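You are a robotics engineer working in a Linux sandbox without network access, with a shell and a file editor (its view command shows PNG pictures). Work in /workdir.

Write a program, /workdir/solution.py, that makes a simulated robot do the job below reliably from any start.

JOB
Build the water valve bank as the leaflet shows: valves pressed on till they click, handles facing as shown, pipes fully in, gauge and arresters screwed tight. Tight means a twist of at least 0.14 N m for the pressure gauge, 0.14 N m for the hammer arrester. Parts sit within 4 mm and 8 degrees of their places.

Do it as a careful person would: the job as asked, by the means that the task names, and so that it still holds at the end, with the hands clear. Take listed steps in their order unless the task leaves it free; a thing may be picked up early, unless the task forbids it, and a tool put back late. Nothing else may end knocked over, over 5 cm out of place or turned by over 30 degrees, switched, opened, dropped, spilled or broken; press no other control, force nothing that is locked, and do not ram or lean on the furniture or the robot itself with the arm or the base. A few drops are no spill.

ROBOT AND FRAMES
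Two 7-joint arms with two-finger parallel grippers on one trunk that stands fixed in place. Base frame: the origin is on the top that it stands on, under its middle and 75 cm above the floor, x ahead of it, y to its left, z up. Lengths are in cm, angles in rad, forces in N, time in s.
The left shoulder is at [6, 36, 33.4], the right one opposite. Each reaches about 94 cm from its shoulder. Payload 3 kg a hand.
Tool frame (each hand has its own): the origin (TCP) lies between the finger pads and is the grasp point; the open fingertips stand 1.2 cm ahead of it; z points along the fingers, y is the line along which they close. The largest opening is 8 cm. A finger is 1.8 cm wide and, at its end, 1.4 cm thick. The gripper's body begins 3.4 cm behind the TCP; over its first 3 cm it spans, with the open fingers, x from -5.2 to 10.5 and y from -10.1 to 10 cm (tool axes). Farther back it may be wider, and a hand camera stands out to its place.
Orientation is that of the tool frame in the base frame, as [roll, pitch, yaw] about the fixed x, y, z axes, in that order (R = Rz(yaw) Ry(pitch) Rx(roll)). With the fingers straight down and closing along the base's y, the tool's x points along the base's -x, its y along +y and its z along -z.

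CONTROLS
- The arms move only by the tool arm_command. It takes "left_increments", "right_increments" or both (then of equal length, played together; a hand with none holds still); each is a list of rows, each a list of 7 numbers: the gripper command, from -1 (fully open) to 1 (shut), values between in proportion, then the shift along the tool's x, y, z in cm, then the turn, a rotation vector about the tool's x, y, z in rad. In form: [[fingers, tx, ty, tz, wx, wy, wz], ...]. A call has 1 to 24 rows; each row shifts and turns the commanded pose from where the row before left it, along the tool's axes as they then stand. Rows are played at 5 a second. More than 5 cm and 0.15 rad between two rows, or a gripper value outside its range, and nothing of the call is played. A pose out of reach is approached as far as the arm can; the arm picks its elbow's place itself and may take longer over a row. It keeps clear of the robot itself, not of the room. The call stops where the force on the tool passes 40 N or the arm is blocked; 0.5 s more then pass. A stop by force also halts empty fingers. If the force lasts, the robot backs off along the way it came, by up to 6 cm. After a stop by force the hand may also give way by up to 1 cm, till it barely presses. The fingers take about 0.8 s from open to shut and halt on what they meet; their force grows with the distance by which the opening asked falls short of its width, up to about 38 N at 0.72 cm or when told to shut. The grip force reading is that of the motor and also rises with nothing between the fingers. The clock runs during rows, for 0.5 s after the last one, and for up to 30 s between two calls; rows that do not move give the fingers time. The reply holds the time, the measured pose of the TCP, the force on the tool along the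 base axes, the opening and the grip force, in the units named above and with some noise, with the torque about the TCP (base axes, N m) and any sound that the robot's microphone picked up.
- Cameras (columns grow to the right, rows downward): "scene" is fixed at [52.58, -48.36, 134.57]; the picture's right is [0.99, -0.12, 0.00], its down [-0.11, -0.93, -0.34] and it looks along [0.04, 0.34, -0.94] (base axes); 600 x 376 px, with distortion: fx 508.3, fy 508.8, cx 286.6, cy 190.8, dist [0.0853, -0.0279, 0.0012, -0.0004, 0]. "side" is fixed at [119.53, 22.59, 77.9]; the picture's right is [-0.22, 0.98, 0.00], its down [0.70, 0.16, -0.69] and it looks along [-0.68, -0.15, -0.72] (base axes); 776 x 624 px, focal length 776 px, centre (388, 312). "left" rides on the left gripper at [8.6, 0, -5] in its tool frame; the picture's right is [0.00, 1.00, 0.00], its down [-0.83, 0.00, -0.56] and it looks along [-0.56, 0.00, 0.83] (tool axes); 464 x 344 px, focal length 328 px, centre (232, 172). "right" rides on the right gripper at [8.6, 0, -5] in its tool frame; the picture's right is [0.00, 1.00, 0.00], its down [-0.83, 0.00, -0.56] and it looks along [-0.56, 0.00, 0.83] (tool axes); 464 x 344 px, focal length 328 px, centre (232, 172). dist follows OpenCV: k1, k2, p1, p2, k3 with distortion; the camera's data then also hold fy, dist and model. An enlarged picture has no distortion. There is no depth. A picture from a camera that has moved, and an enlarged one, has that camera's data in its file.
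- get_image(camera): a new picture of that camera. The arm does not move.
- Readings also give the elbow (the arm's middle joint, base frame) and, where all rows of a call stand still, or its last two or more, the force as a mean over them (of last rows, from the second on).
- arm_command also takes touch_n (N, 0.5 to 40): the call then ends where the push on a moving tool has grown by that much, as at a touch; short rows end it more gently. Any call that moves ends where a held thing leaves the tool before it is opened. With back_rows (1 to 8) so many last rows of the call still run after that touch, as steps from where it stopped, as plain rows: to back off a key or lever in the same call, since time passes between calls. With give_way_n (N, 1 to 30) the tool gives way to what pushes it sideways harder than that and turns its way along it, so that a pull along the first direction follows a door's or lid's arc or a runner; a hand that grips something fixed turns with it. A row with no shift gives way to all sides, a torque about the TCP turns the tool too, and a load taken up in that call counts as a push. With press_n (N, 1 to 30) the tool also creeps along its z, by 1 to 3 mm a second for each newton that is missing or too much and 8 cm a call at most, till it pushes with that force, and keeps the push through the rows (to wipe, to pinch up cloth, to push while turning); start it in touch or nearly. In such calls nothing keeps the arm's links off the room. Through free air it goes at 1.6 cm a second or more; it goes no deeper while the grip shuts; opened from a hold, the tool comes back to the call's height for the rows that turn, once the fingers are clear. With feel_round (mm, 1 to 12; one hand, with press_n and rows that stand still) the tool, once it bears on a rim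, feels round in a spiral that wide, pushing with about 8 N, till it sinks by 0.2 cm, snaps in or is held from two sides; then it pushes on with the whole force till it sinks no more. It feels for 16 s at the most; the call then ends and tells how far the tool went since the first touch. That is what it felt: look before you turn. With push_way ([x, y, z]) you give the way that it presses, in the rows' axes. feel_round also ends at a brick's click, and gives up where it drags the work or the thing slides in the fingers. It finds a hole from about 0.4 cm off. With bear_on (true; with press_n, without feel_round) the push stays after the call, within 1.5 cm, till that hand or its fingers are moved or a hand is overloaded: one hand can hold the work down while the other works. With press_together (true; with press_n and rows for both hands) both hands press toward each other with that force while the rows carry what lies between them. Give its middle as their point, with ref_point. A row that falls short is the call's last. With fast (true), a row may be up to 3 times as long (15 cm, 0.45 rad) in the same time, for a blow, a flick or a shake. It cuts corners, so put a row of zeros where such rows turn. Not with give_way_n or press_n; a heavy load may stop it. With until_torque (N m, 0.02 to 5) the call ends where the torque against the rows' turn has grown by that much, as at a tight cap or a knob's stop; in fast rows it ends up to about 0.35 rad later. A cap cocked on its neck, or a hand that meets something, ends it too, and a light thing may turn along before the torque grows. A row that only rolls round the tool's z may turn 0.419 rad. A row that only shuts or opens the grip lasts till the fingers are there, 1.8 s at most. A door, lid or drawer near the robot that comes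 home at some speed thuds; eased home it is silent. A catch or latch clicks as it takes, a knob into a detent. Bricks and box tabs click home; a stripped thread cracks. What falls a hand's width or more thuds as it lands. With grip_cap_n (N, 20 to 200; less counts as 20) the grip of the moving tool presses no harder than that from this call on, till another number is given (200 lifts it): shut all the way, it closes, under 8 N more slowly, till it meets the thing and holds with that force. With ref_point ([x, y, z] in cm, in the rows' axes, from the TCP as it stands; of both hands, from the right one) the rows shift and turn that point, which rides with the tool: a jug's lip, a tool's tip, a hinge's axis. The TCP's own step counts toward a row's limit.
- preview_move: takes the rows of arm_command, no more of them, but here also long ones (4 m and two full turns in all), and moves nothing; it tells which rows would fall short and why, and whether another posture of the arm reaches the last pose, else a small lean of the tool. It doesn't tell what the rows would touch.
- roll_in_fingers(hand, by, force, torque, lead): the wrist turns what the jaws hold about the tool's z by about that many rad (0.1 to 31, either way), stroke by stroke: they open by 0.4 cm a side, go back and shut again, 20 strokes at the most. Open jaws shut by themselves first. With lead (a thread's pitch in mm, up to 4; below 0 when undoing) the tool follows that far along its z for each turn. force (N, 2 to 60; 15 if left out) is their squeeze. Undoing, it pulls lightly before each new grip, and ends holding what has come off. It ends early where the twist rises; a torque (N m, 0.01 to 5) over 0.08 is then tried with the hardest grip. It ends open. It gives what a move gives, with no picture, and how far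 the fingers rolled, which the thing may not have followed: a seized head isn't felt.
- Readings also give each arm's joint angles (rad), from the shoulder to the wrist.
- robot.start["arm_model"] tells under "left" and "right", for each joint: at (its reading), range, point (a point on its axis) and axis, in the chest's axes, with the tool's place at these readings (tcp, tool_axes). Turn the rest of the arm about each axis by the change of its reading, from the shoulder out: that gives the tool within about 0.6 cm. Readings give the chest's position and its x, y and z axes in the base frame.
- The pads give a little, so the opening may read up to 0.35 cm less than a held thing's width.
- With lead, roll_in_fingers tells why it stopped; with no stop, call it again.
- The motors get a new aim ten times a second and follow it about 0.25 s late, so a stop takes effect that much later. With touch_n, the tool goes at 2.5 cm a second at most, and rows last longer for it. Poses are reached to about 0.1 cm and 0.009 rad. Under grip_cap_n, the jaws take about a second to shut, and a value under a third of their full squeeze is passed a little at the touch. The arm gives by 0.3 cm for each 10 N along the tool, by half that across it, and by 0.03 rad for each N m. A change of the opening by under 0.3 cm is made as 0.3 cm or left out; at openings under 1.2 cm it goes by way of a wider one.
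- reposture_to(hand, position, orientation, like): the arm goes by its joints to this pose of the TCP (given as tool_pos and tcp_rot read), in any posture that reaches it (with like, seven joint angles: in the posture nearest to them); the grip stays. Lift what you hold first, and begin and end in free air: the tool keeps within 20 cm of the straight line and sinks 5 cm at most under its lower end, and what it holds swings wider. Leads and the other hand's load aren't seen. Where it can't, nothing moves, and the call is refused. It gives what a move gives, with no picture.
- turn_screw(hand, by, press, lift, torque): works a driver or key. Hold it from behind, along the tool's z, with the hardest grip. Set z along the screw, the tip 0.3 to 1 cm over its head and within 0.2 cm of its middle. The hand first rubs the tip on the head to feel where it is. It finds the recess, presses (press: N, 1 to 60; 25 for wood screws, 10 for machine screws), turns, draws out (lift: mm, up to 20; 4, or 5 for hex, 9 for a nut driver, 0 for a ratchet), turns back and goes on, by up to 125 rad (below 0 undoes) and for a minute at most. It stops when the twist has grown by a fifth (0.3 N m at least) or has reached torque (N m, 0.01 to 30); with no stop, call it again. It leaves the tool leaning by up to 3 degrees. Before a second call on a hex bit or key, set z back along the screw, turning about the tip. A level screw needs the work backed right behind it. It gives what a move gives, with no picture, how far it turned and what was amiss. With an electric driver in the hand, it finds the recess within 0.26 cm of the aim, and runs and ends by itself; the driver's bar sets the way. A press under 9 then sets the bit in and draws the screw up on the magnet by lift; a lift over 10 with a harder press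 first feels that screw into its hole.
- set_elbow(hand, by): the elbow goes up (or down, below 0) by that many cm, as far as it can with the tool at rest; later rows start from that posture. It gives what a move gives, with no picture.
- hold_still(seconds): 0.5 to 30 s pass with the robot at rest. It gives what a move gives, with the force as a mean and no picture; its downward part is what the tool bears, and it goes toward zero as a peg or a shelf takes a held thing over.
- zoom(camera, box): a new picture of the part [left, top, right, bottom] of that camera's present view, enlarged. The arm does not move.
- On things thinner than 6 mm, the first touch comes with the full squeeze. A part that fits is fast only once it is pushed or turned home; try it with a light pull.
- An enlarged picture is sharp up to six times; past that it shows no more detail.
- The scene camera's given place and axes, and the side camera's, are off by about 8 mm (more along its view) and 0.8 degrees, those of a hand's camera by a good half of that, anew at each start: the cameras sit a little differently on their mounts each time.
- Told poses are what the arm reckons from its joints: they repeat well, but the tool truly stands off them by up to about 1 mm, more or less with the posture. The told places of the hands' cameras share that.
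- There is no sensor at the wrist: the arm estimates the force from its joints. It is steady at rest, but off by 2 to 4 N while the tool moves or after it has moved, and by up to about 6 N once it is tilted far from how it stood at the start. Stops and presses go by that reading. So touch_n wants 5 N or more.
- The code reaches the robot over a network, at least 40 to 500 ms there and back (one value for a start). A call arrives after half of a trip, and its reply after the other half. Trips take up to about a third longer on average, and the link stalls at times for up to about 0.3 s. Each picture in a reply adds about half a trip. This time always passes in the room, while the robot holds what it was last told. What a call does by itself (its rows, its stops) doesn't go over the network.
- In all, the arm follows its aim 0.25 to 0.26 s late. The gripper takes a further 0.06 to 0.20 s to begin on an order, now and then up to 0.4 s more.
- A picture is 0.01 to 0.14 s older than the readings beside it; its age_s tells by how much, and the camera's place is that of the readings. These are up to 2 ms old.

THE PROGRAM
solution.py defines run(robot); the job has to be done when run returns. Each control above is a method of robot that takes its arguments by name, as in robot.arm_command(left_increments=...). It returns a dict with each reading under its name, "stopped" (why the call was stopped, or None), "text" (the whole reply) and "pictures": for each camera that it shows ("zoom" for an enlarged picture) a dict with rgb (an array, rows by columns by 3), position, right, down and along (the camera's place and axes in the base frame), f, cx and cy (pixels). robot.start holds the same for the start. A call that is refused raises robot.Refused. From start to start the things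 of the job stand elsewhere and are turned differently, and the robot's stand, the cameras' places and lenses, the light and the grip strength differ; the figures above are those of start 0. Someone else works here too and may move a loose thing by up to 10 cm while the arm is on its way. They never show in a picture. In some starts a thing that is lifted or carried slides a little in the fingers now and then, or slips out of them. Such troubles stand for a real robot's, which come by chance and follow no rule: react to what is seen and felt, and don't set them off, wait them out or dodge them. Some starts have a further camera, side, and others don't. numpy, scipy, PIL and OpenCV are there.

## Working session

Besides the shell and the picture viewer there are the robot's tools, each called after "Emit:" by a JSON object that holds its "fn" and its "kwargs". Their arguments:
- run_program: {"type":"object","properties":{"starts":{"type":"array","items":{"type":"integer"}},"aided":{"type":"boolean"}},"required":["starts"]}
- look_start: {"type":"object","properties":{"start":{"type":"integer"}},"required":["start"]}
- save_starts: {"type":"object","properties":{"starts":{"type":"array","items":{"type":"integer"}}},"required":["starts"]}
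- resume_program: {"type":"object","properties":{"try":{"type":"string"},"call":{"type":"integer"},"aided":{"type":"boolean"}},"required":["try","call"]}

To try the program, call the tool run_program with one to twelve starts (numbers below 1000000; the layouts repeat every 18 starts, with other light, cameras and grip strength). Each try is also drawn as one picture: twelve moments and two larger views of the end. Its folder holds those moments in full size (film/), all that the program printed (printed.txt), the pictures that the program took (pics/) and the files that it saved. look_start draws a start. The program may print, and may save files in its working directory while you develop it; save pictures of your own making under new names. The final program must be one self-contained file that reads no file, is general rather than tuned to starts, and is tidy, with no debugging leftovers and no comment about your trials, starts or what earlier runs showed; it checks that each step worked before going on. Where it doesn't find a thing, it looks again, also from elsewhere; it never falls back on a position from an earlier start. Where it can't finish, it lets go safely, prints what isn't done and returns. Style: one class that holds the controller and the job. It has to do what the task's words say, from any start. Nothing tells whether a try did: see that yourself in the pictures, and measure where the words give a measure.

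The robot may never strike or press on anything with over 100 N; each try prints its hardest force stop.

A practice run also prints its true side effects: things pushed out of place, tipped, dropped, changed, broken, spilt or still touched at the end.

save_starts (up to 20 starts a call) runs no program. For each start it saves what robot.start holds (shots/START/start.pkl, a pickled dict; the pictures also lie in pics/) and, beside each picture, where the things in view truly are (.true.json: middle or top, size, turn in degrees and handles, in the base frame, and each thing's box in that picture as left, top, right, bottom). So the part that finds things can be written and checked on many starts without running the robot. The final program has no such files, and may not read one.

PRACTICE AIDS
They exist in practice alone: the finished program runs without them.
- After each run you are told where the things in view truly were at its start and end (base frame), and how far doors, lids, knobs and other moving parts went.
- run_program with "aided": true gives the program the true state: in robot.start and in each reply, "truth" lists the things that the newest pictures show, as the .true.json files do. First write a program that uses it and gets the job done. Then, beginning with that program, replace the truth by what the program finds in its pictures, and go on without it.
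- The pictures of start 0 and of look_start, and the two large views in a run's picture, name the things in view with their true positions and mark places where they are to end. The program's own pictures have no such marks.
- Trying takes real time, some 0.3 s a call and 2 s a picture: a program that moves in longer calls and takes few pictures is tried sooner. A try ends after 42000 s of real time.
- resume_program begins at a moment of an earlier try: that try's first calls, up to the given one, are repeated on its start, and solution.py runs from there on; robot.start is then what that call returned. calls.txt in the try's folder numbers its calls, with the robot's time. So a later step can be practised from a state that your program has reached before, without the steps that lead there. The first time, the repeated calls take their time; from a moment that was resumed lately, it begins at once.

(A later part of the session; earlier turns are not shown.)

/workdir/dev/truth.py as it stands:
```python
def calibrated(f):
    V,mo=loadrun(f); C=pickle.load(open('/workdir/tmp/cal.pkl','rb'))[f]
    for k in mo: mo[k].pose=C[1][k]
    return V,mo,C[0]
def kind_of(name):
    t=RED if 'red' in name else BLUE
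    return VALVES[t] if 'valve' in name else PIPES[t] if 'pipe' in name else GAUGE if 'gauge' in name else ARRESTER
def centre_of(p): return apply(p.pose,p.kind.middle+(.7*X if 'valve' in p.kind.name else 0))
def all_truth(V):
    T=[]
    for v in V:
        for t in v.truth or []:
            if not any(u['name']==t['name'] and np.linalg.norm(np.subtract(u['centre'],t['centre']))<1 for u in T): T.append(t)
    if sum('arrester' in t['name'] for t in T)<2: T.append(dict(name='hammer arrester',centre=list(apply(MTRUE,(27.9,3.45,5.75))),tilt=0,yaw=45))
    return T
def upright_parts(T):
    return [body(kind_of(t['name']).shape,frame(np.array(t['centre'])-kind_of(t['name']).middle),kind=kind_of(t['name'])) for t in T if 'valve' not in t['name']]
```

```bash
cd /workdir && cat src/40_arm.py src/50_control.py
```

```text
# ---------------------------------------------------------------- the robot's own shape and joints

HANDS = ("left", "right")
OTHER = dict(zip(HANDS, HANDS[::-1]))
FINGER = [loft((1.2, (-.9, .9), (0, 1.3)), (-1.0, (-.95, .95), (0, 1.45))),
          loft((-1.0, (-.95, .95), (0, 1.45)), (-2.5, (-1.05, 1.05), (0, 2.6)), (-3.6, (-1.05, 1.05), (0, 2.6)))]
PALM = [loft((-3.5, (-2, 2), (-10.1, 10.1)), (-8, (-3.2, 3.2), (-10.4, 10.4)), (-11, (-3.2, 3.2), (-10.4, 10.4))),
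        block(PLAIN, (-5.2, -2), (-1.7, 1.7), (-8.7, -5))]
CAMERA_HOUSING = [loft((-4.6, (7.6, 10.5), (-1.6, 1.6)), (-9, (7, 11.4), (-2, 2))),
                  block(PLAIN, (2, 10), (-2, 2), (-11, -7.5))]
FINGER_POINTS = skin(FINGER, 0.5).points
PALM_POINTS = skin(PALM + CAMERA_HOUSING, 1.3).points
CAMERA = frame((8.6, 0, -5), axes_from((-0.56, 0, 0.83), Y))
MAST = rod(PLAIN, 0, 90, 6.5, at=(-1, -2.5, 0))


def finger_poses(width):
    return frame(width / 2 * Y), turned(math.pi * Z) @ frame(width / 2 * Y)


def hand_bodies(tool, width, housing=True):
    return ([body(FINGER, tool @ pose) for pose in finger_poses(width)]
            + [body(PALM + CAMERA_HOUSING if housing else PALM, tool)])


def finger_points(width):
    return np.vstack([apply(pose, FINGER_POINTS) for pose in finger_poses(width)])


def hand_room(poses, width, obstacles, enough):
    """Clearance of a hand at these poses; the palm is given a wider berth than the fingers."""
    fingers, palm = (apply(np.array(poses), points).reshape(-1, 3) for points in (finger_points(width), PALM_POINTS))
    return clearance(palm, obstacles, clearance(fingers, obstacles, enough) + 0.4) - 0.4


def looking_at(target, distance, side, lean):
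    """The tool pose that shows the target from that distance, with the camera toward the given side."""
    axes = axes_from(-Z, heading(side)) @ rot(lean * Y)
    camera = frame(axes=axes) @ CAMERA
    return frame(target - distance * camera[:3, 2] - camera[:3, 3], axes)


def arm_chain(model, chest):
    """Joint lines, tool pose and link shapes, all as they stand at the model's readings."""
    points, axes = apply(chest, model["point"]), np.array([unit(a) for a in model["axis"]]) @ chest[:3, :3].T
    across, _, along = np.array(model["tool_axes"])
    tool = chest @ frame(model["tcp"], axes_from(along, across))
    shoulder, upper, elbow, wrist = points[1:5]
    back, side = unit(axes[4] * (axes[4] @ (elbow - wrist))), axes[5]
    links = {1: [capsule(7, 0.3 * shoulder + 0.7 * upper, upper)],
             2: [capsule(6.5, elbow - 6 * axes[3], elbow + 6 * axes[3])],
             4: [capsule(6.5, wrist + 36 * back, wrist + 20 * back),
                 capsule(5, wrist + 18 * back + 4 * side, wrist + 8 * side)],
             5: [capsule(5.5, wrist, *apply(tool, [-24 * Z, -15 * Z]))]}
    cross = np.array([np.cross(axis, -np.eye(3)) for axis in axes])
    low, high = np.array(model["range"]).T
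    return SimpleNamespace(at=np.array(model["at"]), low=low, high=high, points=points, axes=axes, cross=cross,
                           tool=tool, links=links, skins={k: skin(shape, 3.0).points for k, shape in links.items()},
                           pedestal=rod(PLAIN, 0, shoulder[2] + 5, 9, at=shoulder * (1, 1, 0)))


def link_motions(arm, postures):
    """How each link has moved from where it stood at the model's readings, for a stack of postures."""
    angles = (np.atleast_2d(postures) - arm.at)[..., None, None]
    turns = np.eye(3) + np.sin(angles) * arm.cross + (1 - np.cos(angles)) * (arm.cross @ arm.cross)
    motions = np.tile(np.eye(4), turns.shape[:2] + (1, 1))
    motions[..., :3, :3] = turns
    motions[..., :3, 3] = arm.points - np.einsum("nkij,kj->nki", turns, arm.points)
    for k in range(1, 7):
        motions[:, k] = motions[:, k - 1] @ motions[:, k]
    return motions


def tool_poses(arm, postures):
    return link_motions(arm, postures)[:, -1] @ arm.tool


def strain(arm, postures):
    """Per joint: grows near the ends of the ranges and as the elbow or the wrist swing aside."""
    share = (2 * postures - arm.low - arm.high) / (arm.high - arm.low)
    return 2 * share ** 10 + np.array([0, 0, 0.25, 0, 0.05, 0, 0]) * postures ** 2


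def reaching(arm, goal, seeds, ease=0.0):
    """The postures, found from the seeds, that put the tool at the goal; `ease` relaxes them."""
    postures = np.array(seeds, float, ndmin=2)
    low, high = arm.low + 0.06, arm.high - 0.06
    for step in range(45 if ease else 12):
        motions = link_motions(arm, postures)
        tool, turns = motions[:, -1] @ arm.tool, motions[..., :3, :3]
        axes = np.einsum("nkij,kj->nki", turns, arm.axes)
        levers = tool[:, None, :3, 3] - motions[..., :3, 3] - np.einsum("nkij,kj->nki", turns, arm.points)
        effect = np.concatenate([np.cross(axes, levers) / 40, axes], 2)
        miss = np.hstack([(goal[:3, 3] - tool[:, :3, 3]) / 40,
                          rotvec(goal[:3, :3] @ tool[:, :3, :3].transpose(0, 2, 1))])
        wish = (strain(arm, postures - 0.01) - strain(arm, postures + 0.01)) / 0.02
        wish = np.clip(wish * ease * (step < 35), -0.15, 0.15)
        rest = miss - np.einsum("nk,nkc->nc", wish, effect)
        normal = effect.transpose(0, 2, 1) @ effect + 1e-4 * np.eye(6)
        change = wish + (effect @ np.linalg.solve(normal, rest[..., None]))[..., 0]
        change *= 0.5 / np.maximum(np.abs(change).max(1, keepdims=True), 0.5)
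        postures = np.clip(postures + change, low, high)
    return postures[np.abs(miss).max(1) < 2e-3]


def rows_between(start, end, fingers, stride):
    distance, angle = gap(start, end)
    count = max(1, math.ceil(max(distance / stride, angle / 0.13)))
    poses = [between(start, end, k / count) for k in range(count + 1)]
    steps = [inverse(a) @ b for a, b in zip(poses, poses[1:])]
    return [[fingers, *step[:3, 3].tolist(), *rotvec(step).tolist()] for step in steps]


# ---------------------------------------------------------------- the controller and the job

SEED_SPREAD = np.random.default_rng(0).normal(size=(32, 7)) * (1.0, 0.3, 0.4, 0.4, 0.8, 0.5, 1.6)
PARKING = {hand: frame((36, side * 66, 40), axes_from(-Z, heading(-side * 2.2))) for hand, side in zip(HANDS, (1, -1))}

# A station: the x and y looked at, the distance, the side that the camera is on, and the tool's lean.
CALIBRATION_STATIONS = [(0, 0, 27, -QUARTER, 0), (-9, 0, 25, math.pi, 0.35), (8, 0, 27, QUARTER, 0),
                        (9, 0, 22, -2.4, 0), (-6, 0, 22, -0.8, 0), (0, 0, 30, 2.4, 0)]
SURVEY_STATIONS = [
    {"right": [(-24, 5, 37, -QUARTER, 0), (-27, 1, 36, -2.4, 0)], "left": [(28, 2, 33, math.pi, 0), (28, 1, 33, 1.9, 0)]},
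    {"right": [(-33, 2, 30, -0.6, 0), (-10, 10, 30, -2.2, 0.2), (-30, -3, 32, -2.2, 0)],
     "left": [(28, 0, 33, -1.9, 0), (34, 8, 30, 2.6, 0), (5, 0, 36, math.pi, 0.3)]},
    {"right": [(-38, 6, 34, -1.0, 0), (-15, -8, 34, math.pi, 0.2), (5, -5, 34, -2.2, 0.2)],
     "left": [(40, 15, 36, math.pi, 0), (10, 12, 32, -QUARTER, 0.2), (25, -5, 32, 2.6, 0.2)]}]
# Where hands may meet: a spot above the board and an extra height. Where a part may be put down.
MEETING_SPOTS = [((x, y, 0), height) for height in (0, 4, 9) for x, y in ((-24, 2), (-17, -1), (-30, 0))]
FREE_SPOTS = [*itertools.product((-36, -32.6, -29, -25.8, -22), (-2.7, 5.2, 12)), *((x, 13) for x in range(-16, 38, 4))]


class ValveBankJob:
    """Steps that fail raise RuntimeError; `mount` catches it, makes things safe and tries again."""

    def __init__(self, robot):
        self.robot = robot
        self.reading = dict(robot.start)
        chest = frame(robot.start["chest position"], np.array(robot.start["chest axes"]).T)
        self.arms = {hand: arm_chain(robot.start["arm_model"][hand], chest) for hand in HANDS}
        self.fingers = {hand: -1.0 for hand in HANDS}
        self.held = {}
        self.mounts = {camera: body([]) for camera in robot.start["pictures"]}
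        self.fixed_cameras = {name: picture for name, picture in robot.start["pictures"].items() if name not in HANDS}
        self.table, self.stand = body(TABLE), body([MAST] + [arm.pedestal for arm in self.arms.values()])
        self.bank, self.board, self.rack, self.leaflet = body([]), body([]), body([]), body([])
        self.unseen = body(UNSEEN_TABLE)
        self.loose, self.mounted = [], []

    # ------------------------------------------------------------ readings and moves

    def call(self, control, **arguments):
        try:
            reply = getattr(self.robot, control)(**arguments)
        except self.robot.Refused as refusal:
            raise RuntimeError(f"{control} was refused ({refusal})") from None
        self.reading.update(reply)
        for hand, hold in self.held.items():
            hold.part.pose = self.tool(hand) @ hold.grip
        return reply

    def tool(self, hand):
        axes = Rotation.from_euler("xyz", self.reading[hand + "_tcp_rot"]).as_matrix()
        return frame(self.reading[hand + "_tool_pos"], axes)

    def joints(self, hand):
        return np.array(self.reading[hand + "_joint angles"])

    def width(self, hand):
        return self.reading[hand + "_width"]

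    def play(self, hand, rows, **options):
        for first in range(0, len(rows), 24):
            reply = self.call("arm_command", **{hand + "_increments": rows[first:first + 24]}, **options)
            if reply["stopped"]:
                break
        return reply

    def stay(self, hand, count, **options):
        return self.play(hand, [[self.fingers[hand]] + [0.0] * 6] * count, **options)

    def open_to(self, hand, width):
        self.fingers[hand] = 1 - width / 4
        self.stay(hand, 1)

    def slide(self, hand, goal, stride=3.0, **options):
        """A straight move that may end early; returns why it did."""
        return self.play(hand, rows_between(self.tool(hand), goal, self.fingers[hand], stride), **options)["stopped"]

    def move(self, hand, goal, stride=3.0, **options):
        """A straight move that has to arrive."""
        stopped = self.slide(hand, goal, stride, **options)
        distance, angle = gap(self.tool(hand), goal)
        if distance > 0.6 or angle > 0.05:
            raise RuntimeError(f"the {hand} hand did not arrive ({stopped or 'out of reach'})")

    # ------------------------------------------------------------ planning clear of things

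    def link_bodies(self, hand, posture):
        motions = link_motions(self.arms[hand], posture)[0]
        return [body(shape, motions[k]) for k, shape in self.arms[hand].links.items()]

    def arm_bodies(self, hand, posture, width):
        return self.link_bodies(hand, posture) + hand_bodies(tool_poses(self.arms[hand], posture)[0], width)

    def things(self, *left_out):
        return [self.table, self.stand, self.rack, self.unseen] + self.scenery(*left_out)

    def scenery(self, *left_out):
        return without([self.bank, self.board, self.leaflet] + self.loose + self.mounted, *left_out)

    def obstacles(self, hand):
        other = OTHER[hand]
        load = [self.held[other].part] if other in self.held else []
        return self.things() + self.arm_bodies(other, self.joints(other), self.width(other)) + load

    def link_points(self, hand, postures):
        arm = self.arms[hand]
        motions = link_motions(arm, postures)
        return np.vstack([apply(motions[:, k], points).reshape(-1, 3) for k, points in arm.skins.items()])

    def posture_for(self, hand, poses, obstacles):
        """The easiest posture at the first pose from which straight moves lead through the others.

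        Returns it with its cost, or None.
        """
        arm = self.arms[hand]
        found = reaching(arm, poses[-1], np.vstack([self.joints(hand), (arm.low + arm.high) / 2 + SEED_SPREAD]), 0.6)
        costs = strain(arm, found).sum(1) + 0.03 * np.abs(found - self.joints(hand)).max(1)
        for k in sorted(np.unique(costs.round(1), return_index=True)[1], key=costs.__getitem__):
            chain = [found[k:k + 1]]
            for pose in poses[-2::-1]:
                chain.append(reaching(arm, pose, chain[-1]) if len(chain[-1]) else chain[-1])
            if costs[k] < 2 and len(chain[-1]) and clearance(self.link_points(hand, np.vstack(chain)), obstacles, 2) > 1:
                return chain[-1][0], strain(arm, np.vstack(chain)).sum(1).max()
        return None

    def route(self, hand, end):
        """Postures from the present one to `end`, with free joint moves between them."""
        arm, start, obstacles = self.arms[hand], self.joints(hand), self.obstacles(hand)
        carried = [PALM_POINTS, finger_points(self.width(hand))[::3]]
        if hand in self.held:
            carried.append(apply(self.held[hand].grip, self.held[hand].part.kind.skin.points[::3]))
        carried, known = np.vstack(carried), {}

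        def room(a, b):
            key = (a.tobytes(), b.tobytes())
            if key not in known:
                steps = np.linspace(a, b, 1 + math.ceil(np.abs(b - a) @ (20, 20, 12, 14, 6, 6, 4)))
                points = np.vstack([self.link_points(hand, steps), *apply(tool_poses(arm, steps), carried)])
                known[key] = clearance(points, obstacles, 2.5)
            return known[key]

        def lifted(posture):
            pose = tool_poses(arm, posture)[0]
            inward = unit((arm.points[0] - pose[:3, 3]) * (1, 1, 0)) * (np.linalg.norm(pose[:2, 3] - arm.points[0, :2]) > 65)
            return [[]] + [list(reaching(arm, frame(h * (Z + 0.3 * inward)) @ pose, posture)) for h in (7, 15, 25)]

        ways = [(a, b) for a in lifted(start) for b in lifted(end)]
        middles = (start + end) / 2 + 0.4 * SEED_SPREAD - (0, 0.3, 0, 0, 0, 0, 0)
        routes = [[start, *a, *b, end] for a, b in ways]
        routes.sort(key=lambda way: len(way) + np.abs(np.diff(way, axis=0)).max(1).sum())
        routes += [[start, *a, middle, *b, end] for middle in np.clip(middles, arm.low + 0.1, arm.high - 0.1)
                   for a, b in (ways[5], ways[10])]
        needed = min(room(start, start), room(end, end)) - 0.4
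        for way in routes:
            if all(room(a, b) > needed for a, b in zip(way, way[1:])):
                return way
        raise RuntimeError(f"no free way for the {hand} arm")

    def swing(self, hand, start, end, pose=None):
        """A move by the joints, split where it would curve too far; rows stand in if it is refused."""
        poses = tool_poses(self.arms[hand], np.linspace(start, end, 9))
        path = poses[:, :3, 3]
        curve = np.linalg.norm(path - np.linspace(path[0], path[-1], 9), axis=1).max()
        if curve > 14 or path[:, 2].min() < min(path[0, 2], path[-1, 2]) - 3:
            self.swing(hand, start, (start + end) / 2)
            self.swing(hand, (start + end) / 2, end, pose)
            return
        pose = poses[-1] if pose is None else pose
        try:
            stopped = self.call("reposture_to", hand=hand, position=pose[:3, 3].tolist(), like=end.tolist(),
                                orientation=Rotation.from_matrix(pose[:3, :3]).as_euler("xyz").tolist())["stopped"]
        except RuntimeError:
            chain = [self.tool(hand), *poses[1:-1], pose]
            rows = [row for a, b in zip(chain, chain[1:]) for row in rows_between(a, b, self.fingers[hand], 4.0)]
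            stopped = self.play(hand, rows)["stopped"]
        if stopped or gap(self.tool(hand), pose)[0] > 1.5:
            raise RuntimeError(f"the {hand} arm did not get through ({stopped or 'out of reach'})")

    def travel(self, hand, *poses):
        """Goes through free air to the first pose, in a posture that also suits the others."""
        plan = self.posture_for(hand, poses, self.obstacles(hand))
        if plan is None:
            raise RuntimeError(f"the {hand} arm cannot reach there")
        way = self.route(hand, plan[0])
        for start, end in zip(way, way[1:]):
            self.swing(hand, start, end, poses[0] if end is way[-1] else None)

    def park(self, hand):
        if gap(self.tool(hand), PARKING[hand])[0] > 2:
            self.travel(hand, PARKING[hand])
```

```bash
cd /workdir && cat src/60_looking.py src/70_handling.py
```

```text
    # ------------------------------------------------------------ looking

    def look(self, camera, box=None):
        if camera in HANDS:
            picture = self.call("get_image", camera=camera)["pictures"][camera]
        else:
            height, width = self.fixed_cameras[camera]["rgb"].shape[:2]
            picture = self.call("zoom", camera=camera, box=box or [0, 0, width, height])["pictures"]["zoom"]
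        screens = [self.stand, self.rack]
        for hand in HANDS:
            screens += hand_bodies(self.tool(hand), self.width(hand), hand != camera)
            screens += self.link_bodies(hand, self.joints(hand)) if hand != camera else []
        return view_of(picture, self.mounts[camera], screens)

    def tile(self, camera, x):
        """An enlarged view from a fixed camera of the board around that x."""
        whole = view_of(self.fixed_cameras[camera], self.mounts[camera])
        middle = apply(self.bank.pose, (x, 3, 3))
        half = whole.size / 2 * min(48 * scale_at(whole, middle) / whole.size[1], 1)
        centre = np.clip(project(whole, middle), half, whole.size - half)
        return self.look(camera, np.clip([centre - half, centre + half], 0, whole.size).ravel().tolist())

    def peer(self, hand, station):
        """A view from a station, which is given in the bank's frame; None if the hand cannot get there."""
        x, y, distance, side, lean = station
        pose = self.bank.pose @ looking_at((x, y, 3), distance, side, lean)
        if hand_room([pose], self.width(hand), self.obstacles(hand), 3) < 2:
            return None
        try:
            self.travel(hand, pose)
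        except RuntimeError:
            return None
        return self.look(hand)

    def put_bank(self, pose):
        for thing in (self.bank, self.board, self.rack, self.unseen):
            thing.pose = pose

    def find_bank(self):
        def views():
            yield from (self.look(camera) for camera in self.fixed_cameras)
            for hand, side in zip(HANDS, (1, -1)):
                self.travel(hand, looking_at((55, side * 10, 0), 55, math.pi, 0))
                yield self.look(hand)
                self.park(hand)

        pose = next((pose for view in views() if (pose := manifold_in(view)) is not None), None)
        if pose is None:
            raise RuntimeError("the manifold was not found")
        self.bank.shape, self.board.shape, self.rack.shape = MANIFOLD.shape, BOARD, RACK
        self.unseen.shape = UNSEEN_PARTS
        self.put_bank(pose)

    def align_fixed_cameras(self):
        """Corrects their places by the bank, and finds the leaflet with them."""
        sightings = []
        for camera in self.fixed_cameras:
            mount = self.mounts[camera]
            mount.pose = np.eye(4)
            mount.aligned = fit(self.bank, [self.tile(camera, 0)], [], [freedom(mount, 0.9, 0.015)],
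                                (4, 3, 2, 1, 0.5, 0.25)) > 0.6
            if mount.aligned:
                mount.gain = getattr(mount, "gain", 1) * balance([self.look(camera)], self.board, [self.bank])
            else:
                mount.pose = np.eye(4)
            sightings.append(leaflet_in(self.look(camera), self.bank))
        clarity, pose = max(sightings, key=lambda sighting: sighting[0])
        self.leaflet.shape, self.leaflet.pose = (LEAFLET, pose) if clarity > 0.07 else (BEHIND_BOARD, self.bank.pose)

    def calibrate(self):
        """Finds where each hand's camera truly sits, and with them where the bank is."""
        views = []
        for hand in ("right", "left"):
            self.align_fixed_cameras()
            own = []
            for station in CALIBRATION_STATIONS:
                if len(own) < 4 and (view := self.peer(hand, station)):
                    if not views + own and (pose := manifold_in(view)) is not None:
                        self.put_bank(pose)
                    own.append(view)
            self.park(hand)
            views += own
            free = [level_freedom(self.bank)] + [freedom(self.mounts[name], (0.4, 0.4, 0.9), 0.01) for name in HANDS]
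            fit(self.bank, views, [], free, (1.5, 1.0, 0.6))
            free += [freedom(view.station, 0.05, 0.001) for view in views]
            if len(own) < 2 or fit(self.bank, views, [], free, (0.4, 0.2, 0.12)) < 0.6:
                raise RuntimeError(f"the {hand} hand's camera could not be calibrated")
            self.put_bank(self.bank.pose)
            self.mounts[hand].gain = balance(own, self.board, [self.bank])
        self.align_fixed_cameras()

    def needed(self, kind):
        """How many parts of the kind should be lying about."""
        taken = self.mounted + [hold.part for hold in self.held.values()]
        return sum(seat.kind is kind for seat in STEPS) - sum(thing.kind is kind for thing in taken)

    def missing(self):
        return [kind for kind in KINDS if sum(thing.kind is kind for thing in self.loose) < self.needed(kind)]

    def search(self, views):
        """Checks the known loose parts against the views, and seeks the missing ones in them."""
        for thing in list(self.loose):
            others = self.scenery(thing)
            if any(in_sight(view, thing, others) > 0.8 for view in views):
                trial = confirmed(thing, views, self.bank, others)
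                self.loose = without(self.loose, thing) + [trial] * int(trial.match > 0.55)
        for usual in (True, True, False):
            for thing in new_parts(views, self.missing(), usual, self.bank, self.scenery()):
                if any(thing.kind is kind for kind in self.missing()):
                    self.loose.append(thing)

    def survey(self):
        """Looks the board over, from further stations as long as any part is missing."""
        self.unseen.shape = UNSEEN_PARTS
        for hand in HANDS:
            self.park(hand)
        for stations in SURVEY_STATIONS:
            views = [self.tile(camera, x) for camera in self.fixed_cameras if self.mounts[camera].aligned
                     for x in (-30, -8, 29)]
            for hand, own in stations.items():
                views = [view for station in own if (view := self.peer(hand, station))] + views
                self.park(hand)
            self.search(views)
            if not self.missing():
                break
        self.unseen.shape = []

    def glance(self, view, target):
        """Brings what a hand's view shows up to date; returns whether the target is still there."""
        for thing in list(self.loose):
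            others, trial = self.scenery(thing), copy_of(thing)
            if thing is target or in_sight(view, thing, others) > 0.8:
                if settle(trial, [view], self.bank, others) < (0.5 if thing is target else 0.35):
                    self.loose = without(self.loose, thing)
                elif thing is target or gap(trial.pose, thing.pose)[0] > 0.7:
                    thing.pose = trial.pose
        kinds = [kind for kind in KINDS if self.needed(kind)]
        self.loose += [thing for thing in new_parts([view], kinds, True, self.bank, self.scenery()) if thing.match > 0.68]
        return any(thing is target for thing in self.loose)

    def holds(self, hand):
        return abs(self.width(hand) - self.held[hand].width) < 0.55

    def check_hold(self, hand):
        """Measures how the part sits in the fingers: as it was taken, unless the view shows that it slid."""
        hold, view, tool = self.held[hand], self.look(hand), self.tool(hand)

        def trial(drop, slack, spans):
            thing = body(hold.part.shape, raised(tool @ hold.taken, -drop), kind=hold.part.kind)
            turn = slack * (0.005 + 0.015 * Y + 0.03 * thing.kind.handle * np.abs(hold.taken[:3, 2]))
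            free = part_freedom(thing, (0.08 * slack, 0.06, 0.06 * slack), turn, tool, inverse(hold.taken)[:3, 3])
            thing.match = fit(thing, [view], self.scenery(), [free], spans)
            return thing

        best = steady = trial(0, 1, (0.3, 0.15, 0.1))
        for drop in (0, 0.8, 1.6, 2.6):
            if best.match < 0.88:
                slid = trial(drop, 8, (0.8, 0.4, 0.2, 0.12, 0.1))
                best = slid if slid.match > max(best.match, steady.match + 0.1) else best
        if not self.holds(hand) or best.match < 0.4:
            raise RuntimeError(f"the {hold.part.kind.name} is not in the {hand} hand as it should be")
        hold.part.pose, hold.grip = best.pose, inverse(tool) @ best.pose
        if best is not steady:
            hold.taken = hold.grip
        return view

    def seat_in(self, view, seat, thing):
        """The seat's pose as this very view shows it, which takes out the errors of arm and camera."""
        shapes = [moved(other.shape, other.seat.pose) for other in without(self.mounted, thing)]
        built = body(sum(shapes, self.bank.shape), self.bank.pose)
        fit(built, [view], [thing] + self.loose, [freedom(built, 0.12, 0.002, pivot=seat.pose[:3, 3])], (0.4, 0.2, 0.12))
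        return frame(apply(built.pose, seat.pose[:3, 3]), (self.bank.pose @ seat.pose)[:3, :3])

    # ------------------------------------------------------------ choosing how to hold a part

    def placing(self, hand, grip, kind, place):
        """The best tool pose that puts a part so held at the place, with its cost; or None."""
        things, options = self.things(), []
        for spin in [0] if kind.handle else around(12):
            tool = place @ turned(spin * Z) @ inverse(grip)
            room = hand_room([tool, raised(tool, 3)], 2 * corners_of(kind.shape)[:, 1].max() + 1.2, things, 1.2)
            if room > 0.3 and (posture := self.posture_for(hand, [raised(tool, 12), raised(tool, 5), tool], things)):
                options.append((posture[1] + 1.2 - room, tool))
        return min(options, key=lambda option: option[0], default=None)

    def grasp_room(self, tool, opening):
        poses = [tool, backed(tool, 2), backed(tool, 5), backed(tool, 16), raised(tool, 3), raised(tool, 7)]
        return hand_room(poses, opening, self.things(), 0.7)

    def plan_pick(self, parts, seat=None):
        """The cheapest free and reachable way to take one of the parts, for that seat or just away."""
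        options = [(grasp.cost + 2.5 * angle_between(tool[:3, 2], -Z), thing, flip, grasp, tool)
                   for thing in parts for flip in thing.kind.flips for grasp in thing.kind.grasps
                   if (tool := thing.pose @ flip @ grasp.pose)[2, 2] < -0.7]
        things, best, placings = self.things(), None, {}
        for cost, thing, flip, grasp, tool in sorted(options, key=lambda option: option[0]):
            if best and cost + 0.15 > best.cost:
                break
            if hand_room([tool], grasp.width + 0.4, [thing], 0.1) < 0.03:
                continue
            for play, penalty in ((1.6, 0), (0.9, 0.5)):
                room = self.grasp_room(tool, grasp.width + play)
                rough = cost + penalty + 2 * max(0.5 - room, 0)
                for hand in HANDS if room > 0.12 and not (best and rough + 0.15 > best.cost) else ():
                    posture = self.posture_for(hand, [backed(tool, 16), backed(tool, 7), tool], things)
                    total = rough + posture[1] if posture else math.inf
                    if posture and seat and grasp.use == MOUNT:
                        key = hand, thing.kind.handle and id(grasp)
                        if key not in placings:
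                            placings[key] = self.placing(hand, inverse(grasp.pose), seat.kind, self.bank.pose @ seat.pose)
                        total += 0.3 * placings[key][0] if placings[key] else math.inf
                    if total < (best.cost if best else math.inf):
                        best = SimpleNamespace(cost=total, hand=hand, part=thing, flip=flip, grasp=grasp,
                                               tool=tool, opening=grasp.width + play)
        return best

    def plan_meeting(self, giver, seat):
        """Where the other hand can take the part over by its top; the hands lean toward each other."""
        taker, hold, things, options = OTHER[giver], self.held[giver], self.things(), []
        kind = hold.part.kind
        giving = hand_bodies(np.eye(4), hold.width) + hand_bodies(np.eye(4), hold.width + 1.6)
        mounting = [grasp for grasp in kind.grasps if grasp.use == MOUNT]
        for flip, grasp in itertools.product(kind.flips, mounting):
            relative = hold.grip @ flip @ grasp.pose
            room = hand_room([backed(relative, distance) for distance in (0, 3, 7)], grasp.width + 1.4, giving, 1.0)
            if room > 0.15:
                options.append((grasp.cost - room, flip, grasp, relative))
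        toward = math.atan2(*(self.arms[taker].points[0] - self.arms[giver].points[0])[1::-1])
        best = None
        for cost, flip, grasp, relative in sorted(options, key=lambda option: option[0])[:10]:
            if best and cost + 0.6 > best.cost:
                break
            placing = self.placing(taker, inverse(grasp.pose), kind, self.bank.pose @ seat.pose)
            meeting = frame(relative[:3, 3] / 2, axes_from(Z + relative[:3, 2] - 0.05 * X, Z - relative[:3, 2]))
            for (spot, height), swing, roll in itertools.product(MEETING_SPOTS, (0, -0.4, 0.4), (0, -0.4, 0.4)):
                total = cost + 0.3 * placing[0] + 0.05 * height + 0.2 * abs(roll) if placing else math.inf
                if total + 0.6 > (best.cost if best else 1e9):
                    continue
                axes = axes_from(-Z, heading(toward + swing)) @ rot(roll * X)
                offer = frame(apply(self.bank.pose, spot) + (12 + height) * Z, axes) @ inverse(meeting)
                take = offer @ relative
                if hand_room([offer, take], 6, things, 3) < 2.2:
                    continue
                first = self.posture_for(giver, [offer, backed(offer, 12)], things)
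                if first:
                    arm = self.arm_bodies(giver, first[0], hold.width)
                    second = self.posture_for(taker, [backed(take, 18), backed(take, 7), take], things + arm)
                    if second and total + first[1] + second[1] < (best.cost if best else math.inf):
                        best = SimpleNamespace(cost=total + first[1] + second[1], offer=offer, flip=flip, grasp=grasp)
        return best

    # ------------------------------------------------------------ taking, passing and putting down

    def shut_on(self, hand, thing, grasp, **options):
        self.fingers[hand] = 1.0
        self.stay(hand, 1, **options)
        if abs(self.width(hand) - grasp.width) > 0.55:
            self.open_to(hand, min(grasp.width + 1.6, 8))
            raise RuntimeError(f"the {hand} hand missed the {thing.kind.name}")
        grip, planned = inverse(self.tool(hand)) @ thing.pose, inverse(grasp.pose)
        grip[1, 2:] = planned[1, 2:]  # the pads centre and square the part
        grip[:3, :3] = axes_from(grip[:3, 2], grip[:3, 0])
        self.held[hand] = SimpleNamespace(part=thing, grip=grip, taken=grip, width=self.width(hand), lay=thing.pose)

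    def let_go(self, hand, play=1.2):
        self.open_to(hand, min(self.held.pop(hand).width + play, 8))

    def pick(self, plan):
        """Closes in on a part, looking twice on the way; returns False if things are not as planned."""
        hand, thing, tool = plan.hand, plan.part, plan.tool
        self.park(OTHER[hand])
        self.travel(hand, backed(tool, 16), backed(tool, 7), tool)
        self.open_to(hand, plan.opening)
        for distance in (7, 2.5):
            present = self.glance(self.look(hand), thing)
            tool = thing.pose @ plan.flip @ plan.grasp.pose
            shift, turn = gap(tool, plan.tool)
            if not present or shift > 1.5 or turn > 0.3 or self.grasp_room(tool, plan.opening) < 0.05:
                self.slide(hand, backed(plan.tool, 16))
                return False
            self.move(hand, backed(tool, distance), **({"touch_n": 10} if distance < 7 else {}))
        self.move(hand, tool, 0.5, touch_n=10)
        thing.pose = thing.pose @ plan.flip
        self.shut_on(hand, thing, plan.grasp, grip_cap_n=200)
        self.loose = without(self.loose, thing)
        self.move(hand, raised(self.tool(hand), 3), 1.0)
        self.slide(hand, raised(self.tool(hand), 10))
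        self.check_hold(hand)
        return True

    def hand_over(self, giver, meeting):
        taker, hold = OTHER[giver], self.held[giver]
        self.travel(giver, meeting.offer, backed(meeting.offer, 12))
        self.check_hold(giver)
        take = hold.part.pose @ meeting.flip @ meeting.grasp.pose
        self.open_to(taker, meeting.grasp.width + 1.4)
        self.travel(taker, backed(take, 18), backed(take, 7), take)
        self.move(taker, backed(take, 6))
        self.check_hold(giver)
        thing = body(hold.part.shape, hold.part.pose @ meeting.flip, kind=hold.part.kind)
        free = part_freedom(thing, 0.12, 0.01, None, thing.kind.middle)
        fit(thing, [self.look(taker)], self.scenery(), [free], (0.5, 0.25, 0.12))
        take = thing.pose @ meeting.grasp.pose
        if hand_room([take], self.width(taker), hand_bodies(self.tool(giver), hold.width), 1) < 0:
            raise RuntimeError(f"the {thing.kind.name} has slid too far to be passed on")
        self.move(taker, backed(take, 2.5), 1.5)
        self.move(taker, take, 0.5, touch_n=10)
        self.shut_on(taker, thing, meeting.grasp, grip_cap_n=200)
        self.let_go(giver, 1.6)
        self.move(giver, backed(self.tool(giver), 12), 2.0)
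        self.check_hold(taker)
        self.park(giver)

    def put_down(self, hand):
        """Sets the part on a free spot of the board: upright if the hold allows, else as it lay."""
        hold, things, options = self.held[hand], self.things(), []
        kind = hold.part.kind
        rest = kind.rests[0].pose if hold.grip[2, 2] < -0.7 else frame(axes=hold.lay[:3, :3])
        rest = frame(-apply(rest, kind.middle) * (1, 1, 0) - apply(rest, corners_of(kind.shape))[:, 2].min() * Z) @ rest
        for spot, spin in itertools.product(FREE_SPOTS, around(8)):
            place = self.bank.pose @ frame((*spot, BOARD_TOP), rot(spin * Z)) @ rest
            tool = place @ inverse(hold.grip)
            room = min(clearance(apply(place, kind.skin.points), without(things, self.table, self.board), 3),
                       hand_room([tool, backed(tool, 5)], hold.width + 1.2, without(things, self.table, self.board), 3))
            if room > 0.8:
                options.append((0.03 * np.linalg.norm(tool[:2, 3] - self.arms[hand].points[0, :2]) - room, tool, place))
        for _, tool, place in sorted(options, key=lambda option: option[0]):
            if self.posture_for(hand, [raised(tool, 13), tool], things):
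                break
        else:
            raise RuntimeError(f"there is no free spot for the {kind.name}")
        self.travel(hand, raised(tool, 13), tool)
        self.move(hand, raised(tool, 2))
        self.slide(hand, raised(tool, -1.0), 0.2, touch_n=6)
        self.let_go(hand)
        self.loose.append(body(kind.shape, place, kind=kind))
        self.withdraw(hand)

    def withdraw(self, hand):
        self.slide(hand, backed(self.tool(hand), 4), 1.5)
        self.slide(hand, raised(self.tool(hand), 9))

    def fetch(self, seat):
        """Ends with a hand holding a part for the seat by its top, along its axis; returns that hand."""
        surveyed = False
        for _ in range(8):
            wanted = [thing for thing in self.loose if thing.kind is seat.kind]
            plan = self.plan_pick(wanted, seat)
            if plan is None and not surveyed:
                self.survey()
                surveyed = True
                continue
            if plan is None:
                plan = self.plan_pick([other for other in without(self.loose, *wanted) if any(
                    np.linalg.norm(middle_of(other) - middle_of(thing)) < 8 for thing in wanted)])
            if plan is None:
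                break
            if not self.pick(plan):
                continue
            if plan.part.kind is seat.kind and plan.grasp.use == MOUNT:
                return plan.hand
            if plan.part.kind is seat.kind and plan.grasp.use == PASS and (meeting := self.plan_meeting(plan.hand, seat)):
                self.hand_over(plan.hand, meeting)
                return OTHER[plan.hand]
            self.put_down(plan.hand)
        raise RuntimeError(f"no {seat.kind.name} could be taken")
```

```bash
cd /workdir && cat src/80_joining.py; cat dev/log.py; cat tr.sh; cat dev/sub.py; cat dev/off.py; ls runs dev tmp | head -100
```

```text
    # ------------------------------------------------------------ joining

    def aim(self, hand, seat):
        """Looks at the held part and its seat; returns the tool pose that would seat it."""
        hold = self.held[hand]
        place = self.seat_in(self.check_hold(hand), seat, hold.part)
        if not seat.kind.handle:
            place[:3, :3] = axes_from(Z, hold.part.pose[:3, 0])
        return place @ inverse(hold.grip)

    def push(self, hand, force, **options):
        """Presses straight down for a while; returns how far the hand sank."""
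        before = self.tool(hand)
        self.stay(hand, 8, press_n=force, push_way=(-before[2, :3]).tolist(), **options)
        return before[2, 3] - self.tool(hand)[2, 3]

    def set_on(self, hand, seat):
        """Brings the part down till it has entered its mate."""
        kind, place = seat.kind, self.bank.pose @ seat.pose
        placing = self.placing(hand, self.held[hand].grip, kind, place)
        if placing is None:
            raise RuntimeError(f"the {kind.name} cannot be seated the way it is held")
        goal = placing[1]
        top = max([11.0] + [thing.pose[2, 3] + thing.kind.length for thing in self.mounted])
        self.travel(hand, raised(goal, top + 3 - place[2, 3]), raised(goal, 5), goal)
        self.move(hand, raised(self.aim(hand, seat), kind.entry + 3))
        for attempt in range(4):
            for height in (1.2, 0.4):
                goal = self.aim(hand, seat)
                self.move(hand, raised(goal, kind.entry + height), 1.0)
            self.slide(hand, goal, 0.25, touch_n=6)
            feeling = {"feel_round": 2 + attempt} if attempt or kind.threaded else {}
            self.push(hand, 8 if kind.threaded else 26, **feeling)
            if self.tool(hand)[2, 3] - self.aim(hand, seat)[2, 3] < kind.entry - 0.35:
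                return
            self.move(hand, raised(self.tool(hand), 2), 0.5)
        raise RuntimeError(f"the {kind.name} did not go onto its mate")

    def press_home(self, hand, seat):
        """Presses till the part sinks no more, squares its handle and lets go."""
        firm = any(self.push(hand, 30) < 0.03 for _ in range(6))
        if seat.kind.handle:
            tool, goal = self.tool(hand), self.aim(hand, seat)
            spin = rotvec(goal[:3, :3] @ tool[:3, :3].T)[2]
            if abs(spin) > 0.035:
                axis = frame(self.held[hand].part.pose[:3, 3])
                self.slide(hand, axis @ turned(spin * Z) @ inverse(axis) @ tool)
        self.let_go(hand)
        return firm

    def screw_tight(self, hand, seat):
        """Runs the part down its thread, then twists on till the fingers slip; returns whether it is tight."""
        width, tool = self.held[hand].width, self.tool(hand)
        centre = self.seat_in(self.look(hand), seat, self.held[hand].part)[:2, 3]
        self.let_go(hand)
        self.move(hand, frame((*centre, tool[2, 3]), axes_from(-Z, tool[:3, 0])))
        for _ in range(6):
            text = self.call("roll_in_fingers", hand=hand, by=6.28, force=15, torque=0.2, lead=2.0)["text"]
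            if "rose" in text or "nothing" in text:
                break
        self.fingers[hand] = 1.0
        self.stay(hand, 1, grip_cap_n=20 if width > 4 else 200)
        before = self.stay(hand, 3)[hand + "_wrist_torque"][2]
        twist = self.play(hand, [[1.0, 0, 0, 0, 0, 0, 0.05]] * 9 + [[1.0] + [0] * 6] * 3)[hand + "_wrist_torque"][2] - before
        self.open_to(hand, width + 1.2)
        return "rose" in text and twist > 0.2

    def offset(self, view, thing):
        """How a mounted part stands relative to its seat, as the view shows it; None if it is not there."""
        trial = copy_of(thing)
        trial.pose = place = self.seat_in(view, thing.seat, thing)
        free = part_freedom(trial, (0.05, 0.05, 1.0), (0.005, 0.005, 0.3), None, (0, 0, 0))
        match = fit(trial, [view], self.scenery(thing), [free], (1.5, 0.8, 0.4, 0.2, 0.12))
        return inverse(place) @ trial.pose if match > 0.45 else None

    def secure(self, hand, seat):
        """Fastens a part that has entered its mate, lets go and checks; grips it again if it is not right."""
        kind, place, hold = seat.kind, self.bank.pose @ seat.pose, self.held[hand]
        thing = body(kind.shape, place, kind=kind, seat=seat, right=False)
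        grasp = min((grasp for grasp in kind.grasps if grasp.use == MOUNT),
                    key=lambda grasp: sum(gap(grasp.pose, inverse(hold.grip))))
        for tries_left in (3, 2, 1, 0):
            fast = self.screw_tight(hand, seat) if kind.threaded else self.press_home(hand, seat)
            self.move(hand, backed(self.tool(hand), 6), 2.0)
            offset = self.offset(self.look(hand), thing)
            if offset is None:
                raise RuntimeError(f"the {kind.name} did not stay on its seat")
            thing.right = fast and offset[2, 3] < 0.3 and abs(rotvec(offset)[2]) < 0.08
            if thing.right or not tries_left:
                break
            again = body(kind.shape, place @ offset, kind=kind)
            if not kind.handle:
                again.pose[:3, :3] = axes_from(Z, (self.tool(hand) @ inverse(grasp.pose))[:3, 0])
            self.move(hand, backed(again.pose @ grasp.pose, 3))
            self.move(hand, again.pose @ grasp.pose, 0.5, touch_n=10)
            self.shut_on(hand, again, grasp, grip_cap_n=200)
        self.mounted.append(thing)
        self.slide(hand, raised(self.tool(hand), 7))

    # ------------------------------------------------------------ the job

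    def recover(self):
        """Puts down whatever is still held and gets both hands clear."""
        for hand in HANDS:
            if hand in self.held and (not self.holds(hand) or len(self.held) > 1):
                self.let_go(hand)
        for hand in sorted(HANDS, key=lambda hand: hand in self.held):
            if gap(self.tool(hand), PARKING[hand])[0] > 2:
                self.withdraw(hand)
            if hand in self.held:
                self.put_down(hand)
            self.park(hand)

    def mount(self, seat):
        for _ in range(3):
            try:
                hand = self.fetch(seat)
                self.set_on(hand, seat)
                self.secure(hand, seat)
                return True
            except RuntimeError as trouble:
                print(f"{seat.name}: {trouble}")
            self.recover()
            self.survey()
        return False

    def work(self):
        try:
            for hand in HANDS:
                self.slide(hand, raised(self.tool(hand), 8))
                self.park(hand)
            self.find_bank()
            self.calibrate()
            self.survey()
            all(self.mount(seat) for seat in STEPS)
            self.recover()
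        except RuntimeError as trouble:
            print(f"Stopped: {trouble}")
        undone = without(STEPS, *(thing.seat for thing in self.mounted if thing.right))
        print("Not done: " + ", ".join(seat.name for seat in undone) if undone else "The valve bank is built.")


def run(robot):
    ValveBankJob(robot).work()

# ======== dev only
import pickle, time, traceback, functools
MTRUE=turned(math.pi/4*Z)@frame((40,-32.5,0))
def R_(v,n=2): return np.round(np.asarray(v,float),n).tolist()
class Spy:
    def __init__(s,r): s.r=r; s.start=r.start; s.Refused=r.Refused; s.log=[]; s.stack=[]; s.st=dict(r.start); s.truth=r.start.get('truth'); s.n=0
    def __getattr__(s,name):
        def f(**kw):
            s.n+=1
            try: rep=getattr(s.r,name)(**kw)
            except s.r.Refused as e:
                print('   REFUSED',s.n,name,kw.get('hand'),R_(kw.get('position',0),0),str(e)[:150]); raise
            s.st.update({k:v for k,v in rep.items() if k!='pictures'})
            h=kw.get('hand') or ('left' if 'left_increments' in kw else 'right')
            if name in('zoom','get_image'):
                s.truth=rep.get('truth'); j=s.job
                s.log.append(dict(cam=kw['camera'],tag='/'.join(s.stack[1:]),n=s.n,step=len(j.mounted),pic=list(rep['pictures'].values())[0],truth=rep.get('truth'),st={k:v for k,v in s.st.items() if k.startswith(('left_','right_','time'))},
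                    mounts={k:m.pose for k,m in j.mounts.items()},mounted=[p.seat.name for p in j.mounted],taken={k:v.taken for k,v in j.held.items()},bank=j.bank.pose,leaflet=j.leaflet.pose,loose=[(p.kind.name,p.pose) for p in j.loose],held={k:(v.part.kind.name,v.grip) for k,v in j.held.items()}))
            else:
                extra=[l for l in rep['text'].split('\n') if not l.startswith(('left_','right_','time','chest','truth')) and l.strip() and 'joints allow' not in l]
                opts={k:v for k,v in kw.items() if k in('touch_n','press_n','feel_round','until_torque','grip_cap_n','by')}
                d=np.abs(np.array(rep[h+'_joint angles'])-kw['like']).max() if 'like' in kw else 0
                if extra or d>.3 or 'press_n' in kw or 'by' in kw or s.stack[-2:-1]==['screw_tight'] or s.stack[-1]=='screw_tight':
                    print(f"    . {s.n} t{rep['time']} {s.stack[-1]} {name[:4]} {h[0]} {opts} p{R_(rep[h+'_tool_pos'])} F{rep[h+'_force']} T{rep[h+'_wrist_torque']} w{rep[h+'_width']} dq{d:.1f}",[e[:130] for e in extra])
            return rep
        return f
def near_truth(spy,c,name):
    ts=[t for t in spy.truth or [] if name.split()[-1] in t['name'] and (name.split()[0] in t['name'])]
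    return min(ts,key=lambda t:np.linalg.norm(np.subtract(t['centre'],c)),default=None)
def centre_of(p): return apply(p.pose,p.kind.middle+(.7*X if p.kind.handle else 0))
def err(spy,p):
    t=near_truth(spy,centre_of(p),p.kind.name)
    return '' if t is None else f"err{R_(centre_of(p)-t['centre'])} y{t['yaw']} t{t['tilt']}/{math.degrees(math.acos(np.clip(p.pose[2,2],-1,1))):.0f}"
LASTFIT=[0]; FITS=[]
_fit=fit
def fit(*a,**k):
    LASTFIT[0]=_fit(*a,**k); FITS.append(LASTFIT[0]); return LASTFIT[0]
def spied(robot):
    spy=Spy(robot); j=ValveBankJob(spy); spy.job=j; cpu={}
    def wrap(name):
        f=getattr(j,name)
        def g(*a,**k):
            spy.stack.append(name); t=time.process_time(); nf=len(FITS)
            if name=='mount': print(f"== {a[0].name} call {spy.n} t{spy.st['time']} cpu {time.process_time():.0f}")
            try: r=f(*a,**k)
            except RuntimeError as e:
                if not hasattr(e,'told'): e.told=1; print('   !!',spy.n,'/'.join(spy.stack),e,'fit',round(LASTFIT[0],2))
                raise
            finally: spy.stack.pop(); cpu[name]=cpu.get(name,0)+time.process_time()-t
            if name=='calibrate': d=inverse(MTRUE)@j.bank.pose; print('  bank',R_(d[:3,3]),R_(rotvec(d)[2],4),{k:getattr(m,'aligned',R_(m.pose[:3,3])) for k,m in j.mounts.items()},'leaflet',R_((inverse(MTRUE)@j.leaflet.pose)[:2,3],1),j.leaflet.shape is LEAFLET)
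            if name=='survey': print('  survey',spy.n,'missing',[k.name for k in j.missing()],[(p.kind.name[:1]+p.kind.name.split()[-1][:1],R_(apply(inverse(MTRUE),middle_of(p))[:2],0),R_(p.match)) for p in j.loose if p.match<.75])
            if name=='plan_pick': print('  plan',r and (r.hand,r.part.kind.name,R_(apply(inverse(MTRUE),middle_of(r.part)),1),'use',r.grasp.use,'w',r.grasp.width,r.opening,'lean',R_(angle_between(r.tool[:3,2],-Z)),'cost',R_(r.cost)),f'{time.process_time()-t:.1f}s')
            if name=='plan_meeting': print('  meeting',r and (R_(apply(inverse(MTRUE),r.offer[:3,3]),0),R_(r.cost),r.grasp.cost),f'{time.process_time()-t:.1f}s')
            if name=='glance': print('  glance',spy.n,r,err(spy,a[1]),'loose',len(j.loose),'of',sum(j.needed(k) for k in KINDS))
            if name=='check_hold': h=j.held[a[0]]; print(f"  hold {spy.n} {spy.stack[-1]} m{R_(FITS[nf:])}{' SLID' if h.taken is h.grip else ''} w{j.width(a[0])} tcp{R_(inverse(h.grip)[:3,3])} ax{R_(h.grip[:3,2],3)}",err(spy,h.part))
            if name=='aim': print(f"   aim m{LASTFIT[0]:.2f} part-seat",R_(j.held[a[0]].part.pose[:3,3]-(r@j.held[a[0]].grip)[:3,3]),'local',R_((r@j.held[a[0]].grip)[:3,3]-(j.bank.pose@a[1].pose)[:3,3]),'spin',R_(rotvec(r[:3,:3]@j.tool(a[0])[:3,:3].T),3))
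            if name=='offset': print(f"  offset {spy.n} m{LASTFIT[0]:.2f}",r is not None and (R_(r[:3,3]),R_(np.degrees(rotvec(r)[2]),1)),err(spy,a[1]))
            return r
        setattr(j,name,g)
    for n in 'work mount calibrate survey plan_pick plan_meeting glance check_hold aim offset pick hand_over put_down set_on secure screw_tight press_home recover fetch travel peer find_bank align_fixed_cameras withdraw placing inspect'.split():
        if hasattr(j,n): wrap(n)
    return spy,j,cpu
def run(robot):
    import sys
    spy,j,cpu=spied(robot); out=sys.stdout; sys.stdout=open('trace.txt','w',buffering=1)
    try: j.work()
    except Exception: traceback.print_exc(file=sys.stdout)
    finally:
        sys.stdout.close(); sys.stdout=out; L=open('trace.txt').read().split('\n')
        print('troubles',sum('!!' in l for l in L),[l[:110] for l in L if '!!' in l][:4]); print(L[-2][:200])
        pickle.dump(spy.log,open('log.pkl','wb')); print('cpu',{k:round(v) for k,v in cpu.items() if v>3},'calls',spy.n,'t',spy.st['time'])
#!/bin/bash
# tr.sh run [from-call] [to-call]: compact trace
awk -v a=${2:-0} -v b=${3:-99999} '{n=""; if($1=="."||$1=="!!"||$1=="hold"||$1=="glance"||$1=="offset"||$1=="survey"||$1=="REFUSED")n=$2; if(n!="")c=n+0; if(c>=a&&c<=b)print}' /workdir/runs/$1/trace.txt | sed -e 's/stopped in row \([0-9]*\) ([a-z]* hand): the force on the tool changed by as much.*/TOUCH row \1/' -e 's/the [a-z]* tool went since the first touch/went/' -e 's/, /,/g' -e 's/it sank and bears again.*/SANK/' -e "s/'//g" | cut -c1-${W:-210}
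def sub(f,a,b,n=1):
    f='/workdir/'+f; s=open(f).read(); assert a in s,(f,a); open(f,'w').write(s.replace(a,b) if n==0 else s.replace(a,b,n))
exec(open('/workdir/dev/vis.py').read()); exec(open('/workdir/dev/truth.py').read())
import json
def stub(n):
    st=pickle.load(open(f'/workdir/shots/{n}/start.pkl','rb')); j=ValveBankJob(SimpleNamespace(start=st))
    j.bank.shape,j.board.shape,j.rack.shape=MANIFOLD.shape,BOARD,RACK; j.put_bank(MTRUE); j.unseen.shape=[]
    j.leaflet.shape,j.leaflet.pose=LEAFLET,MTRUE@frame((-3,23.4,0))
    T=all_truth([SimpleNamespace(truth=(lambda d: d if isinstance(d,list) else d.get('things',d))(json.load(open(f)))) for f in glob.glob(f'/workdir/shots/{n}/pics/*.true.json')])
    for t in T:
        if not any(w in t['name'] for w in('valve','pipe','gauge','arrester')): continue
        k=kind_of(t['name']); R=rot(math.radians(t['yaw'])*Z)
        if t['tilt']>20: R=R@rot((.3 if t['centre'][2]>1.5 else 0)*Y)@rot(QUARTER*X)
        c=np.array(t['centre'],float)
        if t['tilt']>20 and abs(t['tilt']-90)>3: c[2]=2.1
        j.loose.append(body(k.shape,frame(c-R@(k.middle+.7*X*k.handle),R),kind=k))
    for h in HANDS:
        q=j.posture_for(h,[PARKING[h]],[])[0]; j.reading[h+'_joint angles']=q; j.reading[h+'_tool_pos']=PARKING[h][:3,3]; j.reading[h+'_tcp_rot']=Rotation.from_matrix(PARKING[h][:3,:3]).as_euler('xyz')
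    return j
dev:
base.py
data.py
dimfit.py
e1.py
e2.py
e3.py
e4.py
e5.py
e6.py
e7.py
g1.py
log.py
off.py
sub.py
truth.py
vis.py

runs:
002_start0
003_start4
004_start4
005_start4
006_start0
007_start0
008_start0
009_start0
010_start4
011_start100
012_start112
012_start114
012_start116
012_start117
012_start119
012_start120
012_start122
012_start125
013_start4
014_start0
014_start100
015_start0
015_start100

tmp:
S.pkl
a1.py
a2.py
a3.py
a4.py
a5.py
a6.py
a7.py
a8.py
all_src.py
b1.py
b2.py
b3.py
b4.py
b5.py
c1.py
c2.py
cal.pkl
d1.py
d2.py
d3.py
d4.py
f1.py
f2.py
m.png
m1.png
m2.png
m_arr.png
m_pipe.png
m_valve.png
man.pkl
man2.pkl
ml.pkl
mont.py
o1
o1.txt
o2
o2.txt
showlog.py
t1.py
t2.py
t3.py
t4.py
t5.py
t6.py
t7.py
t8.py
w1.py
```

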